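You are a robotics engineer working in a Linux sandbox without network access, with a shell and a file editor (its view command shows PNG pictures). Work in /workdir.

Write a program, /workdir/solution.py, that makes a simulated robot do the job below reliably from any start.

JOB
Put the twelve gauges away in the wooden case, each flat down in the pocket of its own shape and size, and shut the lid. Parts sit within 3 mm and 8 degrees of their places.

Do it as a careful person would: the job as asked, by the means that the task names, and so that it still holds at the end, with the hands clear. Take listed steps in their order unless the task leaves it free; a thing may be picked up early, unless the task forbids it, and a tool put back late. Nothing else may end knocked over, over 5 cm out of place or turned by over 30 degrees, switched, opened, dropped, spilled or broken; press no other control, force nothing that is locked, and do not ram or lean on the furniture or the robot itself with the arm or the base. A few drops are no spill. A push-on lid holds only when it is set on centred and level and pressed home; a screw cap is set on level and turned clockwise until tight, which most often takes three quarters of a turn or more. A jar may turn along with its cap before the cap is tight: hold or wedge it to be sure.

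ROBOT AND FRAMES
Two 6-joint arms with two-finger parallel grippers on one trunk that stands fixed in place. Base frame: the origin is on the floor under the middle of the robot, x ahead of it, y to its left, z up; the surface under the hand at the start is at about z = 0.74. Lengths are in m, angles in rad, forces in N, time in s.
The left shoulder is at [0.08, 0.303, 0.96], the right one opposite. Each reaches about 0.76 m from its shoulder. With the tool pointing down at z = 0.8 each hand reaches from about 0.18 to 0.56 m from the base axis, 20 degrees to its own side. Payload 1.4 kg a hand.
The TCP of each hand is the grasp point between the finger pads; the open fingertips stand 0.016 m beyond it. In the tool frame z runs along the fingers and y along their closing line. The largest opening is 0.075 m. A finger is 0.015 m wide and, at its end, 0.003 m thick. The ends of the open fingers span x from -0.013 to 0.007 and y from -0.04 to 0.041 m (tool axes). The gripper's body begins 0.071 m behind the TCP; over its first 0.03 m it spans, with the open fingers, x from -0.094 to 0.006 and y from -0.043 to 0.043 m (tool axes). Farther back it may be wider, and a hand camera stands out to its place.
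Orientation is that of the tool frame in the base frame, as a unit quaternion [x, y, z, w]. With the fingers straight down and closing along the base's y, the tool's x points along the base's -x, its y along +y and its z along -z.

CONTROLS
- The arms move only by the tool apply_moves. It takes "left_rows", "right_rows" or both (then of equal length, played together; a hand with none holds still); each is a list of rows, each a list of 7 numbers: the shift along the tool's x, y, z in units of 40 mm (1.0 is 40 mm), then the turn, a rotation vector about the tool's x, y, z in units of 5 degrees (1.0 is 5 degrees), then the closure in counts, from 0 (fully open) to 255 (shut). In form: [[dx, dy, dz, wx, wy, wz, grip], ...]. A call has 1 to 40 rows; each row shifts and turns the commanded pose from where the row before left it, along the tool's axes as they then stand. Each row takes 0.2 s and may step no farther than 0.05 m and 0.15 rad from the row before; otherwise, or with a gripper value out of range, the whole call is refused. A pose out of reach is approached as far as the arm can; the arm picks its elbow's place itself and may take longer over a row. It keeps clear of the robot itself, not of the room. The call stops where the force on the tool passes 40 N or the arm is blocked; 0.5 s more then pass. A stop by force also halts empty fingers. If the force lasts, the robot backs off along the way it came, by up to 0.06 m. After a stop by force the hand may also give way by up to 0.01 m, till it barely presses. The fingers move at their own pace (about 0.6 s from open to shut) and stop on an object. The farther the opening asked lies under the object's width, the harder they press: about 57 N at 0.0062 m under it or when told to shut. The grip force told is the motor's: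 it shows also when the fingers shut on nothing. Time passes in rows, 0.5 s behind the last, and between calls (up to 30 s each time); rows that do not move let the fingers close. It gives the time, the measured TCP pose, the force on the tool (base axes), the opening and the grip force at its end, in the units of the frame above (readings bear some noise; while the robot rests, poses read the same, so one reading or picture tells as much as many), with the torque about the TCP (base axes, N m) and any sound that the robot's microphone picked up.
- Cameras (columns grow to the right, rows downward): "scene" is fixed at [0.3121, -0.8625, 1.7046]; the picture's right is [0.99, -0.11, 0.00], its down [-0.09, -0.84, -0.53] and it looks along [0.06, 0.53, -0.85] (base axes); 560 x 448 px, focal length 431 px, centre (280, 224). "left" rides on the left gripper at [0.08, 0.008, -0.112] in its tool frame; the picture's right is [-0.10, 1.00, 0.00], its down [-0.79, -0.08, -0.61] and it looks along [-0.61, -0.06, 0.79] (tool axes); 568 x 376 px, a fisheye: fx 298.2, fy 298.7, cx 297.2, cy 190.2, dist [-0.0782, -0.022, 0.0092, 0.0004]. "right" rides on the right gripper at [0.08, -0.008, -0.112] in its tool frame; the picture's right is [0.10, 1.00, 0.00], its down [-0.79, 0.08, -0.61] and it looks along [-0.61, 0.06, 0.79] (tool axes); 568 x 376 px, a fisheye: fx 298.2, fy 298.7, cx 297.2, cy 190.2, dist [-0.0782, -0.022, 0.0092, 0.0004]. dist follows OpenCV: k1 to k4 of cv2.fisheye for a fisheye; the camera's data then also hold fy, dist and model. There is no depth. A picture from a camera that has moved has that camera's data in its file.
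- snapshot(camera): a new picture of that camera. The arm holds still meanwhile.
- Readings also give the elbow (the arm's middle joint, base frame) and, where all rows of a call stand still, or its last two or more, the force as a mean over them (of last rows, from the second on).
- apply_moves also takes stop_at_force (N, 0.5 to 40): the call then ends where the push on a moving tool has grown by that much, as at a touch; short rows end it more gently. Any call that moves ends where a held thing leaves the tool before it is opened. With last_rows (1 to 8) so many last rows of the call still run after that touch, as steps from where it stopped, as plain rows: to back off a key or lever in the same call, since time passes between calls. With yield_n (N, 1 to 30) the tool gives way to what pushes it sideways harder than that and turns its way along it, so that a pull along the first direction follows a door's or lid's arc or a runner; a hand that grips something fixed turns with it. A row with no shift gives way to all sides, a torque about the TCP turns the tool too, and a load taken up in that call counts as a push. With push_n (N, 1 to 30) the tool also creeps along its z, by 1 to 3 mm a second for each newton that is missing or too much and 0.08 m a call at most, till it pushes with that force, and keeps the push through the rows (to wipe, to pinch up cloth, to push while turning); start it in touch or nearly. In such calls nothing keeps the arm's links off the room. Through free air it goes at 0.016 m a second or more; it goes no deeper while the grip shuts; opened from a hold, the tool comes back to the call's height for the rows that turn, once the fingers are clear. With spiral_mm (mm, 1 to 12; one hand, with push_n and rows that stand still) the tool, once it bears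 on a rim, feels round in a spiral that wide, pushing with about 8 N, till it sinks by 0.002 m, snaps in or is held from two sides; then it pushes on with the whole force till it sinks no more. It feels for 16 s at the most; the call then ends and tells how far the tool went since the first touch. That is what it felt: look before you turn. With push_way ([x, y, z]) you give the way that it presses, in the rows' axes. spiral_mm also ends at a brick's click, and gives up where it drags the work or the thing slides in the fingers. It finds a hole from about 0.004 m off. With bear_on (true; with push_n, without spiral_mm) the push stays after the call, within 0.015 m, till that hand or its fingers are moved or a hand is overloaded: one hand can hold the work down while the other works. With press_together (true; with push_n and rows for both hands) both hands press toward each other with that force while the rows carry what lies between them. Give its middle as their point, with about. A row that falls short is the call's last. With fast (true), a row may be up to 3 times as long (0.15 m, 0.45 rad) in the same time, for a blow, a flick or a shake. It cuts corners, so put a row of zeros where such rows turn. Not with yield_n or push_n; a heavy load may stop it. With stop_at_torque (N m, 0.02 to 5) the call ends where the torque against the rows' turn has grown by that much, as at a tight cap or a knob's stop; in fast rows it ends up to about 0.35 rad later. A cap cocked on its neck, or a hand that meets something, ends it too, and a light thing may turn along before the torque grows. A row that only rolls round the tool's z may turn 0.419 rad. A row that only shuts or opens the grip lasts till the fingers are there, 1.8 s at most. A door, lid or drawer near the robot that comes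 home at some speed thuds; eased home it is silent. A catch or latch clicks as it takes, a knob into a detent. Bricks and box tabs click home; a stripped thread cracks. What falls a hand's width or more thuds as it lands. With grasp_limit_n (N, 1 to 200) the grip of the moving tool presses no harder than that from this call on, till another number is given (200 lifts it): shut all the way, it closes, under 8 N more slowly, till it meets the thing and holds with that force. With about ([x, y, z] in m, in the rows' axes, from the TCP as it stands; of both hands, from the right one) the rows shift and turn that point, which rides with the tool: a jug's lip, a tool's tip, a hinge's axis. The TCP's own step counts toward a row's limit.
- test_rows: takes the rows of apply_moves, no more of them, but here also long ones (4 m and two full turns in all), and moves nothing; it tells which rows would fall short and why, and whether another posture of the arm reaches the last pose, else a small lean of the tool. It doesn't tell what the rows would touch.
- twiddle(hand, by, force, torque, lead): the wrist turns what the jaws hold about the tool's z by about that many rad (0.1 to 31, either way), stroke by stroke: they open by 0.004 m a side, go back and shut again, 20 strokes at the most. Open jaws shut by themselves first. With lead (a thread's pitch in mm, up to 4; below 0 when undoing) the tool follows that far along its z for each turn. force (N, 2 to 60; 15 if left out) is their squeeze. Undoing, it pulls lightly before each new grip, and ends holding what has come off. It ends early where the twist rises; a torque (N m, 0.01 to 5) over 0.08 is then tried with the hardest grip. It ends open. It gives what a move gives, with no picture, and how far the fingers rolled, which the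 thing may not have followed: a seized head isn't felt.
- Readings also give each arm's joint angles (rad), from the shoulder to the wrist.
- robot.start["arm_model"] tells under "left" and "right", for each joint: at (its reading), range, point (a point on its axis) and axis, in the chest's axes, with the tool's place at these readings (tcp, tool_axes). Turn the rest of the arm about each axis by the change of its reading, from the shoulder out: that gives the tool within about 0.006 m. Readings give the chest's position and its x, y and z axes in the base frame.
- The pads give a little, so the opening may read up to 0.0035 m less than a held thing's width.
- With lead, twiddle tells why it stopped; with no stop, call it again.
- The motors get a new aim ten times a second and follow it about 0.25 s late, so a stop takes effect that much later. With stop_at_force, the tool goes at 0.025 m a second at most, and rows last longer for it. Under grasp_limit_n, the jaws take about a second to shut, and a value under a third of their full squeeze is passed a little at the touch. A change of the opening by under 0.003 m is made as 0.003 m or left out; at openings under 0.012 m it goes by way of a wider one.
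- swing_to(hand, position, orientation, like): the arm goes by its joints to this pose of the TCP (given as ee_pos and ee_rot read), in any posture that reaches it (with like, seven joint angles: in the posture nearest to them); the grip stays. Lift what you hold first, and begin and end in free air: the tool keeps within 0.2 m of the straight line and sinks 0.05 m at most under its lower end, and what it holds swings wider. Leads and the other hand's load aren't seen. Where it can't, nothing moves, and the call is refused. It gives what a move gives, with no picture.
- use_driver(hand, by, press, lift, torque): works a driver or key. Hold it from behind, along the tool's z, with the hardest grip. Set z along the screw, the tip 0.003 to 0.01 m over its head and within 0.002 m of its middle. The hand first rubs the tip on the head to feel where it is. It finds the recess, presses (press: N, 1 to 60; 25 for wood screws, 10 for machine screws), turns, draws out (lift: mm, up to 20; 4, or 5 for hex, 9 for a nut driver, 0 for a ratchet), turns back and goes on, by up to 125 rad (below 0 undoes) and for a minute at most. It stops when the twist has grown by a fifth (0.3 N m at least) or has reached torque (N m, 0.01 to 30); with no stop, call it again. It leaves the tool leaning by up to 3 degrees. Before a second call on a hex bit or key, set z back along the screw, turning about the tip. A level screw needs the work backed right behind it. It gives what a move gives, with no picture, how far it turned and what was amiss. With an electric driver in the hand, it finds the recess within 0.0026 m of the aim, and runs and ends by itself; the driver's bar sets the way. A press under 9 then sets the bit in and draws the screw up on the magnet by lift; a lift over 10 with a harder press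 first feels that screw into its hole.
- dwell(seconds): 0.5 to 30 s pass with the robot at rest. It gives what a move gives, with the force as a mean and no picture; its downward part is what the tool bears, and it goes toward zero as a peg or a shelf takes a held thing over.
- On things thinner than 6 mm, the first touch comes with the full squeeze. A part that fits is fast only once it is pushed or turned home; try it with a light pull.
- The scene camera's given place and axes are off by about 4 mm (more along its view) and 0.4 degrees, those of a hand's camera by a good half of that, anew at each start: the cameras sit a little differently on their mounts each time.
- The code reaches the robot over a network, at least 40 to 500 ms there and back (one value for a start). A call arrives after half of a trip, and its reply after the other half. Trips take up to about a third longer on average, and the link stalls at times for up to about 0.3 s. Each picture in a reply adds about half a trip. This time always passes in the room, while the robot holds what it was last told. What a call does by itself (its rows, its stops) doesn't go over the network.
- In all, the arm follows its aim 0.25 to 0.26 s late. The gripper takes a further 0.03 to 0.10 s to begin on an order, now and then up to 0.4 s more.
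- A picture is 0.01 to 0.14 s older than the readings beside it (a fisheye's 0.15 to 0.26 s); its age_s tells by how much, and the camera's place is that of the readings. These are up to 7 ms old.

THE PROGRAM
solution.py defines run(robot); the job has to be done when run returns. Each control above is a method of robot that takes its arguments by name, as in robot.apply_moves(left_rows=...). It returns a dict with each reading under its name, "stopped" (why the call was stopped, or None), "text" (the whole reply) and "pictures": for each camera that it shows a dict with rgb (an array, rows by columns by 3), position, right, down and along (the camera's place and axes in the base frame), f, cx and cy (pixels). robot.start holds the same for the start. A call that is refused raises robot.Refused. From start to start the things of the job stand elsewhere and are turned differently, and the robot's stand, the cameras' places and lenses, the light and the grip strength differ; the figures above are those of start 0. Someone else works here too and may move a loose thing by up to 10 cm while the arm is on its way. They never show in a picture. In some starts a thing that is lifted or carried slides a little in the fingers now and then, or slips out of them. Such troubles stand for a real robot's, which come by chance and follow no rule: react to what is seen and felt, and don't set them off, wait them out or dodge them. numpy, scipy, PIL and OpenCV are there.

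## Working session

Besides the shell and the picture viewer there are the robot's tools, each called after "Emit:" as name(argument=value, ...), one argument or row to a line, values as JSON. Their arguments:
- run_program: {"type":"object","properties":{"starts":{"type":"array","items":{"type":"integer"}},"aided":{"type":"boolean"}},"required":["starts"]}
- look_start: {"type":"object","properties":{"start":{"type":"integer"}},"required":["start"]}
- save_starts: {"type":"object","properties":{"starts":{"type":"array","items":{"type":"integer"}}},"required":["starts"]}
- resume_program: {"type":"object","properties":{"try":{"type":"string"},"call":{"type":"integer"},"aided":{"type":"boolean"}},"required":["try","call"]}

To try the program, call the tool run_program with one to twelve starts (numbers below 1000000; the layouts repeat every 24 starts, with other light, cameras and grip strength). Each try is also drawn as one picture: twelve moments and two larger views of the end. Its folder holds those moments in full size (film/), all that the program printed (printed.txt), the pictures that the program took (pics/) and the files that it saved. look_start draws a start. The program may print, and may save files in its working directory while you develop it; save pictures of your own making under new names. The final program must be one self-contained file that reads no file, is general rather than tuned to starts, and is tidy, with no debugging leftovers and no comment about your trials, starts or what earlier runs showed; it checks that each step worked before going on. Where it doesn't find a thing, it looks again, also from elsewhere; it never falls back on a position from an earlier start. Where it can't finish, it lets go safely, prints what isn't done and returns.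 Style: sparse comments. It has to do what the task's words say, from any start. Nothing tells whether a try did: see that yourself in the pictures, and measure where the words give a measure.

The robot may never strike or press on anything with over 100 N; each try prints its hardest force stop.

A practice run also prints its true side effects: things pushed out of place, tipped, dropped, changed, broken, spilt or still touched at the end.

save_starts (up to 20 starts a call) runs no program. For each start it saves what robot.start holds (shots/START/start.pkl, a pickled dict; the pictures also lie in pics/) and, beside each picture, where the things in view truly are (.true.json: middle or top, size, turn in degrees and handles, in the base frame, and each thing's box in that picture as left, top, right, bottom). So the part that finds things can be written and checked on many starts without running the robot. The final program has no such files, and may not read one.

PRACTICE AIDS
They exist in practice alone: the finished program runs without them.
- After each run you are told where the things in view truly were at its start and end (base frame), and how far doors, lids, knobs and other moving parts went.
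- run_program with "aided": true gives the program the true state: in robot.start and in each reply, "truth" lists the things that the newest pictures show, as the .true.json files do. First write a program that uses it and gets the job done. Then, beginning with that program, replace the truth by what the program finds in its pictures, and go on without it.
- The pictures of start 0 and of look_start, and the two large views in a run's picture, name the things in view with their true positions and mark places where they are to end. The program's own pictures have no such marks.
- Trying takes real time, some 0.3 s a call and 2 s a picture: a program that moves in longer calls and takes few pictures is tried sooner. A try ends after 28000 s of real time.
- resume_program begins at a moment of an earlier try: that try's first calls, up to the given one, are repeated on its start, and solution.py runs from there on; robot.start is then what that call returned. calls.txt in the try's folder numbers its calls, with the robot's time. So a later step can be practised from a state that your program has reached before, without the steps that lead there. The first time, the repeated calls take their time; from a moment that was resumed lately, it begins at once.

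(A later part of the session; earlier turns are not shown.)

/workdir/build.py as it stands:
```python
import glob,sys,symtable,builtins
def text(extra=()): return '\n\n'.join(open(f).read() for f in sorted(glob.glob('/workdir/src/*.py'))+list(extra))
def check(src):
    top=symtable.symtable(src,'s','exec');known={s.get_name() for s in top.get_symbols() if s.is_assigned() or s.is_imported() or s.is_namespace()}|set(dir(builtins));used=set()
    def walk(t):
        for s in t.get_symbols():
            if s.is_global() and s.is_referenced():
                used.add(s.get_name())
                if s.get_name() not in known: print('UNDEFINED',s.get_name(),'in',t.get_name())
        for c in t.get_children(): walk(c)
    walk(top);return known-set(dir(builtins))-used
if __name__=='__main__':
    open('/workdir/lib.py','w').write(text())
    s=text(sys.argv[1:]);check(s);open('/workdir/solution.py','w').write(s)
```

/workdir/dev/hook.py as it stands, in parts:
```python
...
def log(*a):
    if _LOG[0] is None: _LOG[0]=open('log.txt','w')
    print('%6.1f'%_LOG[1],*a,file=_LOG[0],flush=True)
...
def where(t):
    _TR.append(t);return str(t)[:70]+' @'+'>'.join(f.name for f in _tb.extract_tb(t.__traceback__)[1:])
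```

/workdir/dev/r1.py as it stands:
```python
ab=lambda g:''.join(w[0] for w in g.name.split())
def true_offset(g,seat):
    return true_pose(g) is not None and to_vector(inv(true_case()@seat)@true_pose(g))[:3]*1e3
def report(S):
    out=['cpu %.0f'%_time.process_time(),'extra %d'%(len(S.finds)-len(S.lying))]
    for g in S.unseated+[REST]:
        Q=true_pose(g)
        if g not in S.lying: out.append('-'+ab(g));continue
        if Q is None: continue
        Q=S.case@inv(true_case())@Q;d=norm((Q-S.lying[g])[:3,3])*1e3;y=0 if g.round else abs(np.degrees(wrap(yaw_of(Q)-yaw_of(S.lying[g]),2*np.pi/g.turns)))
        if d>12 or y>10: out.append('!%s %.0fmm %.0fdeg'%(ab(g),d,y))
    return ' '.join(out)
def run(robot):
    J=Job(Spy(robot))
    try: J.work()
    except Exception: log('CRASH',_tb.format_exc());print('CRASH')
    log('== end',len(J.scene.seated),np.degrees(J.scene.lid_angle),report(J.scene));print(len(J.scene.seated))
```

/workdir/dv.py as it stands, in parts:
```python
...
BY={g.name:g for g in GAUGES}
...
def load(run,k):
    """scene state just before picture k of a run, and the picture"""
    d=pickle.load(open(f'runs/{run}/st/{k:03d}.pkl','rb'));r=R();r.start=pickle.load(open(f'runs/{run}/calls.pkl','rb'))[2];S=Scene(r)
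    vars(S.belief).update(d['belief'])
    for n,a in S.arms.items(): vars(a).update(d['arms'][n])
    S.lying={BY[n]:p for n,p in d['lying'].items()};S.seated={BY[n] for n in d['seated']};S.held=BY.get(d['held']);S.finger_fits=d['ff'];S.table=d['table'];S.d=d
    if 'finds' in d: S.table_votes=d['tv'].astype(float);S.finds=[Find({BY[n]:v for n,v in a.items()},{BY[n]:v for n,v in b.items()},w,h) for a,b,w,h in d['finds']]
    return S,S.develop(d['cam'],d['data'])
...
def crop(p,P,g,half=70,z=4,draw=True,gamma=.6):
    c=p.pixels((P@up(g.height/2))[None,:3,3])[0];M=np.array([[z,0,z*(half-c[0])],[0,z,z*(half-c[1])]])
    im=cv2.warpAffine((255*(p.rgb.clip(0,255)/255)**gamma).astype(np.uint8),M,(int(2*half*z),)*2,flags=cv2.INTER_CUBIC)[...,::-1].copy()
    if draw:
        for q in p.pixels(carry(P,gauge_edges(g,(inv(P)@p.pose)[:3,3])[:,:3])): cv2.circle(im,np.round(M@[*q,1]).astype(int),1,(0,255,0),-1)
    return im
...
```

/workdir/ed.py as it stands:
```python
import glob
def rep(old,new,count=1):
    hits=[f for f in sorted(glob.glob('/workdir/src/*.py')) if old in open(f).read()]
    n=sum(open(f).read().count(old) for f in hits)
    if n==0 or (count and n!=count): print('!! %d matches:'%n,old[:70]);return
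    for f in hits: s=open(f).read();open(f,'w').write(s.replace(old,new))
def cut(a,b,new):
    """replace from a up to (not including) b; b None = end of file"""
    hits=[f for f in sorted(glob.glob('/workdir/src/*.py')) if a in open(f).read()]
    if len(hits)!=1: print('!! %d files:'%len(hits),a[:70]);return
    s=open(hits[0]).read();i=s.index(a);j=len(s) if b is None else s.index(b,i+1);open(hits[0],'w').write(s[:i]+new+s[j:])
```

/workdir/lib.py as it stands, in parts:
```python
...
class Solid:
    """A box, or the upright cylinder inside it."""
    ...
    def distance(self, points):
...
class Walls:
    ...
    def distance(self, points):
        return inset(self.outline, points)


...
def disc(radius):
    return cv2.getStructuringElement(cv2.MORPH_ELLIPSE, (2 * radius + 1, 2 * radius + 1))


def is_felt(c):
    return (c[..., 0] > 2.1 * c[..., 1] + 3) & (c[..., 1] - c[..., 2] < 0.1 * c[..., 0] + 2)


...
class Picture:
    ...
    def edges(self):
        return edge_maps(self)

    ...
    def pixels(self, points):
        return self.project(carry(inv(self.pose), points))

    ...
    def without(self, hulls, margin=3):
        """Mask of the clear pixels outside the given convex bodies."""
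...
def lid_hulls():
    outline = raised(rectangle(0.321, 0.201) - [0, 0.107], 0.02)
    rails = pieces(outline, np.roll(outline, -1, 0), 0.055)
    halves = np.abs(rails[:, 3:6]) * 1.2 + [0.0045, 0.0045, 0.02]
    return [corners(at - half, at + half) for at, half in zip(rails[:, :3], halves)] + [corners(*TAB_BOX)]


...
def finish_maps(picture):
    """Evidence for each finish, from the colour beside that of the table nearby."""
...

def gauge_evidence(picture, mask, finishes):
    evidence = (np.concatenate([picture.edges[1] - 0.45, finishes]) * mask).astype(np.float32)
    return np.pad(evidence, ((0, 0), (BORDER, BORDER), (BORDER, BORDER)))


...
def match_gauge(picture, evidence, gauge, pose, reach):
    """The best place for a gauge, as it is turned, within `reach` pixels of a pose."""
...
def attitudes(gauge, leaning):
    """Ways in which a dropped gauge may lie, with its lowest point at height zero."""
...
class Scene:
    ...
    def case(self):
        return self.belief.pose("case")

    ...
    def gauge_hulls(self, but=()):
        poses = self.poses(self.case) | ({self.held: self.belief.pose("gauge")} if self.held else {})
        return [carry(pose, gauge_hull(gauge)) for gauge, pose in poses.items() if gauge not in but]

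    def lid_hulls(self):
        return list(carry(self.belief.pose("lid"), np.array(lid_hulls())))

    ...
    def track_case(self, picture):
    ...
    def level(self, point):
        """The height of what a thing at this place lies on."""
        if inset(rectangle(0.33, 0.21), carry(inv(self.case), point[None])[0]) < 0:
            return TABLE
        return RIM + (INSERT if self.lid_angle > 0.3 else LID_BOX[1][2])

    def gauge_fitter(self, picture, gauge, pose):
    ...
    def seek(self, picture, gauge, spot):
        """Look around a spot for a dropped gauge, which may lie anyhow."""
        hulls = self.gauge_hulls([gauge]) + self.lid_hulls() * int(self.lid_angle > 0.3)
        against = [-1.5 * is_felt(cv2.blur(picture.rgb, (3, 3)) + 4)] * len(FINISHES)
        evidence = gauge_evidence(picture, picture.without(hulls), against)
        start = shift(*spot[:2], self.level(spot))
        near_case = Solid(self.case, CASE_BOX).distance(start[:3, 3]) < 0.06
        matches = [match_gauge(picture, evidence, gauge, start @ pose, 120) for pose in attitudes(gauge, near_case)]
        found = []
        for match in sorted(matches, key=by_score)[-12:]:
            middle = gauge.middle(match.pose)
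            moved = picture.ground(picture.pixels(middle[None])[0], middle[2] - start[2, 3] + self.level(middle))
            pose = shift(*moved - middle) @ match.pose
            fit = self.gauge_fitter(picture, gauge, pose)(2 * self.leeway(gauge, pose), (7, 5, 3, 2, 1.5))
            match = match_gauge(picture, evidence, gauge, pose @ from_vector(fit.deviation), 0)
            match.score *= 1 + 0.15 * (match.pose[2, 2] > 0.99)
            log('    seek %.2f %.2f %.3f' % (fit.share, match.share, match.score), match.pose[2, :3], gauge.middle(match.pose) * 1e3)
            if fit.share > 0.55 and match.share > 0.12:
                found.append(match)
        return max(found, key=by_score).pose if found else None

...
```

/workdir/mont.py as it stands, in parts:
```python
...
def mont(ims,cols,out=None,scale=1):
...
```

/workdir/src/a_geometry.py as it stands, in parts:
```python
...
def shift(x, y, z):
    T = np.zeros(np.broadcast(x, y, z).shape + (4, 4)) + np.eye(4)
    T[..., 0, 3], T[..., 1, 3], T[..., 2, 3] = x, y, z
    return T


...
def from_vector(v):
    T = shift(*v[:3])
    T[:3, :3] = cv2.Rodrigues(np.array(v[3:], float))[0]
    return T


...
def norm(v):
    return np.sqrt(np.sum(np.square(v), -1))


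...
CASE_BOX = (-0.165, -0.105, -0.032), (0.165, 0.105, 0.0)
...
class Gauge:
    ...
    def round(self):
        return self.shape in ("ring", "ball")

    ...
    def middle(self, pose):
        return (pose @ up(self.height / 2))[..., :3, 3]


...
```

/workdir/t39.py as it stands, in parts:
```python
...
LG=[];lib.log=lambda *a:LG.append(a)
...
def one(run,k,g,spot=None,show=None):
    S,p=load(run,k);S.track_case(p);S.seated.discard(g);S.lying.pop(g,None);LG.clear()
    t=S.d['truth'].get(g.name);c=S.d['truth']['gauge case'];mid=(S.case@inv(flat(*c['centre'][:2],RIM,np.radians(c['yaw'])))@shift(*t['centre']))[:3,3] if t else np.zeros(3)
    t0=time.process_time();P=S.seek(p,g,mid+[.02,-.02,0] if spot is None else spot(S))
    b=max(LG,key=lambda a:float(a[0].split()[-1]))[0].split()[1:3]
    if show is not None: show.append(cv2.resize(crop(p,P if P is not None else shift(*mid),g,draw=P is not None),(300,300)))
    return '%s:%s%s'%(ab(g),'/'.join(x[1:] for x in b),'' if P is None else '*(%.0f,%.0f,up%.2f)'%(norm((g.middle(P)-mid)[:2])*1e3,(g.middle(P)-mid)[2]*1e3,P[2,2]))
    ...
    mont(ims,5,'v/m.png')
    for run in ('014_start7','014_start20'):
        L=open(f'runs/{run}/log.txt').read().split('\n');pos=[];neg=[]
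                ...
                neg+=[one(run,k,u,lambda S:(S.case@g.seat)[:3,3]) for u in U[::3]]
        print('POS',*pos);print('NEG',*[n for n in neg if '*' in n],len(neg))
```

View /workdir/v/m.png

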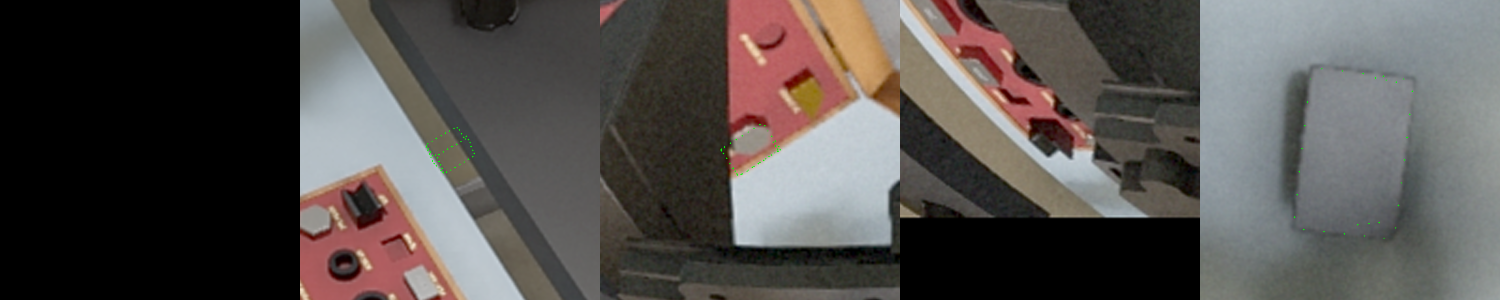

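```bash
cd /workdir && cat > e2.py <<'E'
from ed import *
cut("        against = [-1.5","        found = []",'''        finishes = np.where(bright_felt(picture), -1, finish_maps(picture).clip(-0.5, 0.7))
        evidence = gauge_evidence(picture, picture.without(hulls), finishes)
        start = shift(*spot[:2], self.level(spot))
        near_case = Solid(self.case, CASE_BOX).distance(start[:3, 3]) < 0.06
        reach = int(min(0.11 * picture.focal[0] / norm((picture.pose - start)[:3, 3]), 135))
        matches = [match_gauge(picture, evidence, gauge, start @ pose, reach) for pose in attitudes(gauge, near_case)]
''')
rep('''def gauge_evidence(''','''def bright_felt(picture):
    """The felt itself, as against its duller reflection in a gauge."""
    smooth = cv2.blur(picture.rgb, (3, 3))
    felt = is_felt(smooth)
    return felt & (smooth[..., 0] > 0.8 * np.median(np.r_[smooth[felt, 0], 0]))


def gauge_evidence(''')
rep('''            fit = self.gauge_fitter(picture, gauge, pose)(2 *''','''            pose = match_gauge(picture, evidence, gauge, pose, 5).pose
            fit = self.gauge_fitter(picture, gauge, pose)(2 *''')
rep('match.share > 0.12:\n                found','match.share > 0.3:\n                found')
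rep('[-12:]:','[-20:]:')
rep("log('    seek %.2f %.2f %.3f'","log('    seek %.2f %.2f %.5f'")
E
python3 e2.py; python3 build.py dev/hook.py dev/r1.py; sed -i "s/('014_start7','014_start20')/('014_start7','014_start20','014_start3')/; s/print('NEG',\*\[n for n in neg if '\*' in n\],len(neg))/print('NEG',*sorted(neg,key=lambda n:n.split('\/')[1][:3]*(n.split('\/')[1][0]=='.'))[-3:])/" t39.py; python3 t39.py
```

```text
vb:.00/.00 vb:.88/.27*(9,9,up0.84) vb:.00/.16 vb:.57/.25 vb:.77/.19 5.038320779800415
POS srg:.81/.34*(2,-1,up1.00) lrg:.74/.48*(2,3,up1.00) mgb:.79/.26 mrg:.73/.34*(1,-4,up0.99) lgb:.00/.18 ag:.00/.58*(1,-2,up1.00) hg:.77/.49*(1,0,up1.00) sgb:.82/.33*(1,2,up1.00) vb:.76/.29*(3,-1,up-1.00) lms:.00/.00 sms:.81/.53*(0,1,up1.00) mms:.97/.38*(1,-1,up1.00)
NEG vb:.00/.13 sms:.78/.15 ag:.69/.21
POS ag:.00/.61*(1,0,up1.00) srg:.71/.43*(0,-2,up1.00) mgb:.00/.02 lrg:.00/.05 mrg:.60/.32*(1,1,up0.99) hg:.69/.49*(1,1,up1.00) sgb:.65/.31*(3,11,up0.81) vb:.89/.53*(1,0,up1.00) sms:.78/.63*(3,2,up1.00) mms:.00/.51*(1,-1,up1.00) lms:.00/.64*(2,-2,up1.00) lgb:.81/.25
NEG lgb:.00/.17 lgb:.00/.20 sms:.38/.21
POS ag:.86/.50*(1,1,up1.00) hg:.00/.75*(1,1,up1.00) srg:.79/.52*(2,-1,up1.00) mrg:.72/.36*(2,-3,up0.99) lrg:.70/.32*(2,5,up1.00) mgb:.00/.08 lgb:.81/.50*(2,4,up1.00) sgb:.79/.33*(0,2,up1.00) sms:.91/.55*(0,4,up1.00) mms:.84/.43*(2,4,up1.00)
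NEG vb:.00/.17 sms:.79/.26 vb:.76/.26
```

```bash
cd /workdir && cat > t40.py <<'E'
from t39 import *
ims=[]
for run,n in (('014_start20','medium gauge block'),('014_start20','large ring gauge'),('014_start7','large master sphere'),('014_start3','medium gauge block'),('014_start7','vee block')):
    for l in open(f'runs/{run}/log.txt'):
        if ' pic ' in l: k=int(l.split()[2])
        if 'SITS '+n in l: break
    g=BY[n];S,p=load(run,k);S.track_case(p);m=p.without(S.gauge_hulls([g])+S.lid_hulls());p.rgb[m==0]*=.4;p.rgb[bright_felt(p)]+=[0,0,90];ims.append(cv2.resize(crop(p,S.case@g.seat,g,draw=False),(260,260)));print(k,S.d['truth'][n]['centre'],(S.case@g.seat)[:3,3]*1e3)
mont(ims,5,'v/m.png')
E
python3 t40.py
```

```text
48 [0.366, -0.046, 0.772] [363.8 -46.7 760. ]
61 [0.445, 0.031, 0.772] [442.1  30.9 760. ]
100 [0.551, 0.022, 0.78] [550.1  15.6 758.5]
102 [0.284, -0.027, 0.772] [272.2 -32.3 760. ]
93 [0.381, -0.177, 0.774] [ 375.4 -181.5  760. ]
```

View /workdir/v/m.png

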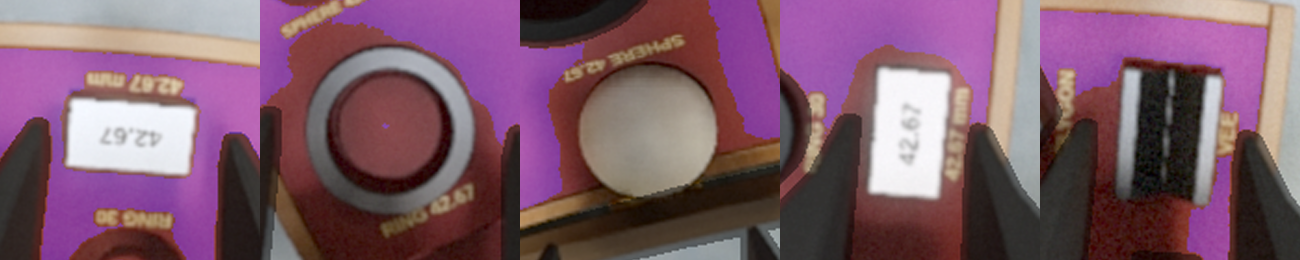

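```bash
cd /workdir && cat > t41.py <<'E'
from t39 import *
for run,k,n in (('014_start20',48,'medium gauge block'),('014_start7',100,'large master sphere')):
    g=BY[n];one(run,k,g);print(*LG[-1],*LG[-2:][0]);S,p=load(run,k);S.track_case(p)
    F=np.where(bright_felt(p), -1, finish_maps(p).clip(-0.5, 0.7));m=p.without(S.gauge_hulls([g]))
    for f in (F,F*0): print([round(match_gauge(p,gauge_evidence(p,m,f),g,S.case@g.seat,r).share,2) for r in (0,3,30,135)])
    u,v=p.pixels(g.middle(S.case@g.seat)[None])[0].astype(int);print(u,v,p.rgb[v,u+9],F[:,v,u+9]);print(p.edges[0][v,u+25:u+42])
E
python3 t41.py | sed 's/np.float64//g'
```

```text
    seek 0.54 0.03 0.00429 [-0.3  0.2  0.9] [ 459.7 -183.6  792.8]     seek 0.00 0.02 0.00276 [ 0.1 -0.2  1. ] [ 477.  -173.8  784.9]
[(0.24), (0.24), (0.24), (0.24)]
[(0.32), (0.32), (0.32), (0.32)]
292 154 [217.3 220.8 229.3] [-0.5 -0.5 -0.5 -0.5]
[ 0.  -0.   0.   0.   0.  -0.   0.   0.   0.   0.   8.1  0.   0.   0.  -0.  -0.   0. ]
    seek 0.00 0.00 0.00000 [0. 0. 1.] [ 852.1 -479.4  761.3]     seek 0.00 0.00 0.00000 [0. 0. 1.] [ 852.1 -479.4  761.3]
[(0.22), (0.34), (0.31), (0.22)]
[(0.33), (0.46), (0.43), (0.33)]
292 93 [122.  111.9  97.2] [-0.5 -0.4 -0.5  0.7]
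[0.  0.1 0.  0.  0.3 0.  0.  0.  0.  0.  0.  0.  7.  0.  0.  0.  0. ]
```

```bash
cd /workdir && cat > e3.py <<'E'
from ed import *
rep('finish_maps(picture).clip(-0.5, 0.7))','finish_maps(picture).clip(0, 0.3))')
rep('''        matches = [match_gauge(picture, evidence, gauge, start @ pose, reach) for''','''        loose = np.array([(layer + cv2.dilate(layer, disc(3))) / 2 + 0.15 * (layer != 0) for layer in evidence], np.float32)
        matches = [match_gauge(picture, loose, gauge, start @ pose, reach) for''')
rep('''            pose = shift(*moved - middle) @ match.pose
            pose = match_gauge(picture, evidence, gauge, pose, 5).pose
''','''            pose = match_gauge(picture, loose, gauge, shift(*moved - middle) @ match.pose, 5).pose
''')
rep('pose @ from_vector(fit.deviation), 0)','pose @ from_vector(fit.deviation), 1)')
E
python3 e3.py; python3 build.py dev/hook.py dev/r1.py; python3 t39.py | sed 's/up1.00//g'
```

```text
vb:.00/.00 vb:.87/.27*(7,7,up0.88) vb:.82/.12 vb:.52/.14 vb:.77/.38*(4,-0,up-0.00) 5.636072874069214
POS srg:.64/.44*(1,1,) lrg:.73/.47*(2,3,) mgb:.79/.38*(1,1,up0.99) mrg:.71/.36*(2,4,) lgb:.89/.42*(1,0,) ag:.00/.58*(1,-1,) hg:.77/.51*(1,0,) sgb:.86/.46*(1,2,) vb:.71/.33*(2,-0,) lms:.78/.29 sms:.81/.41*(0,1,) mms:.97/.39*(1,-1,)
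NEG mms:.67/.16 ag:.69/.16 ag:.64/.22
POS ag:.00/.60*(1,-1,) srg:.73/.48*(1,-2,) mgb:.76/.41*(1,1,) lrg:.78/.48*(1,-2,) mrg:.75/.42*(1,3,up0.99) hg:.69/.48*(1,1,) sgb:.82/.32*(1,-1,) vb:.89/.50*(1,0,) sms:.78/.51*(3,2,) mms:.00/.51*(1,-1,) lms:.00/.58*(2,-2,) lgb:.89/.46*(2,2,up0.99)
NEG srg:.56/.22 lms:.62/.25 mms:.66/.36*(508,23,)
POS ag:.83/.44*(3,6,up0.99) hg:.00/.64*(1,1,up0.99) srg:.70/.48*(2,-0,) mrg:.71/.44*(1,2,) lrg:.61/.41*(2,4,) mgb:.00/.53*(1,1,) lgb:.79/.52*(1,2,up0.99) sgb:.79/.44*(1,-0,) sms:.91/.43*(0,4,) mms:.84/.42*(2,4,)
NEG sms:.79/.21 lgb:.84/.21 srg:.66/.26
```

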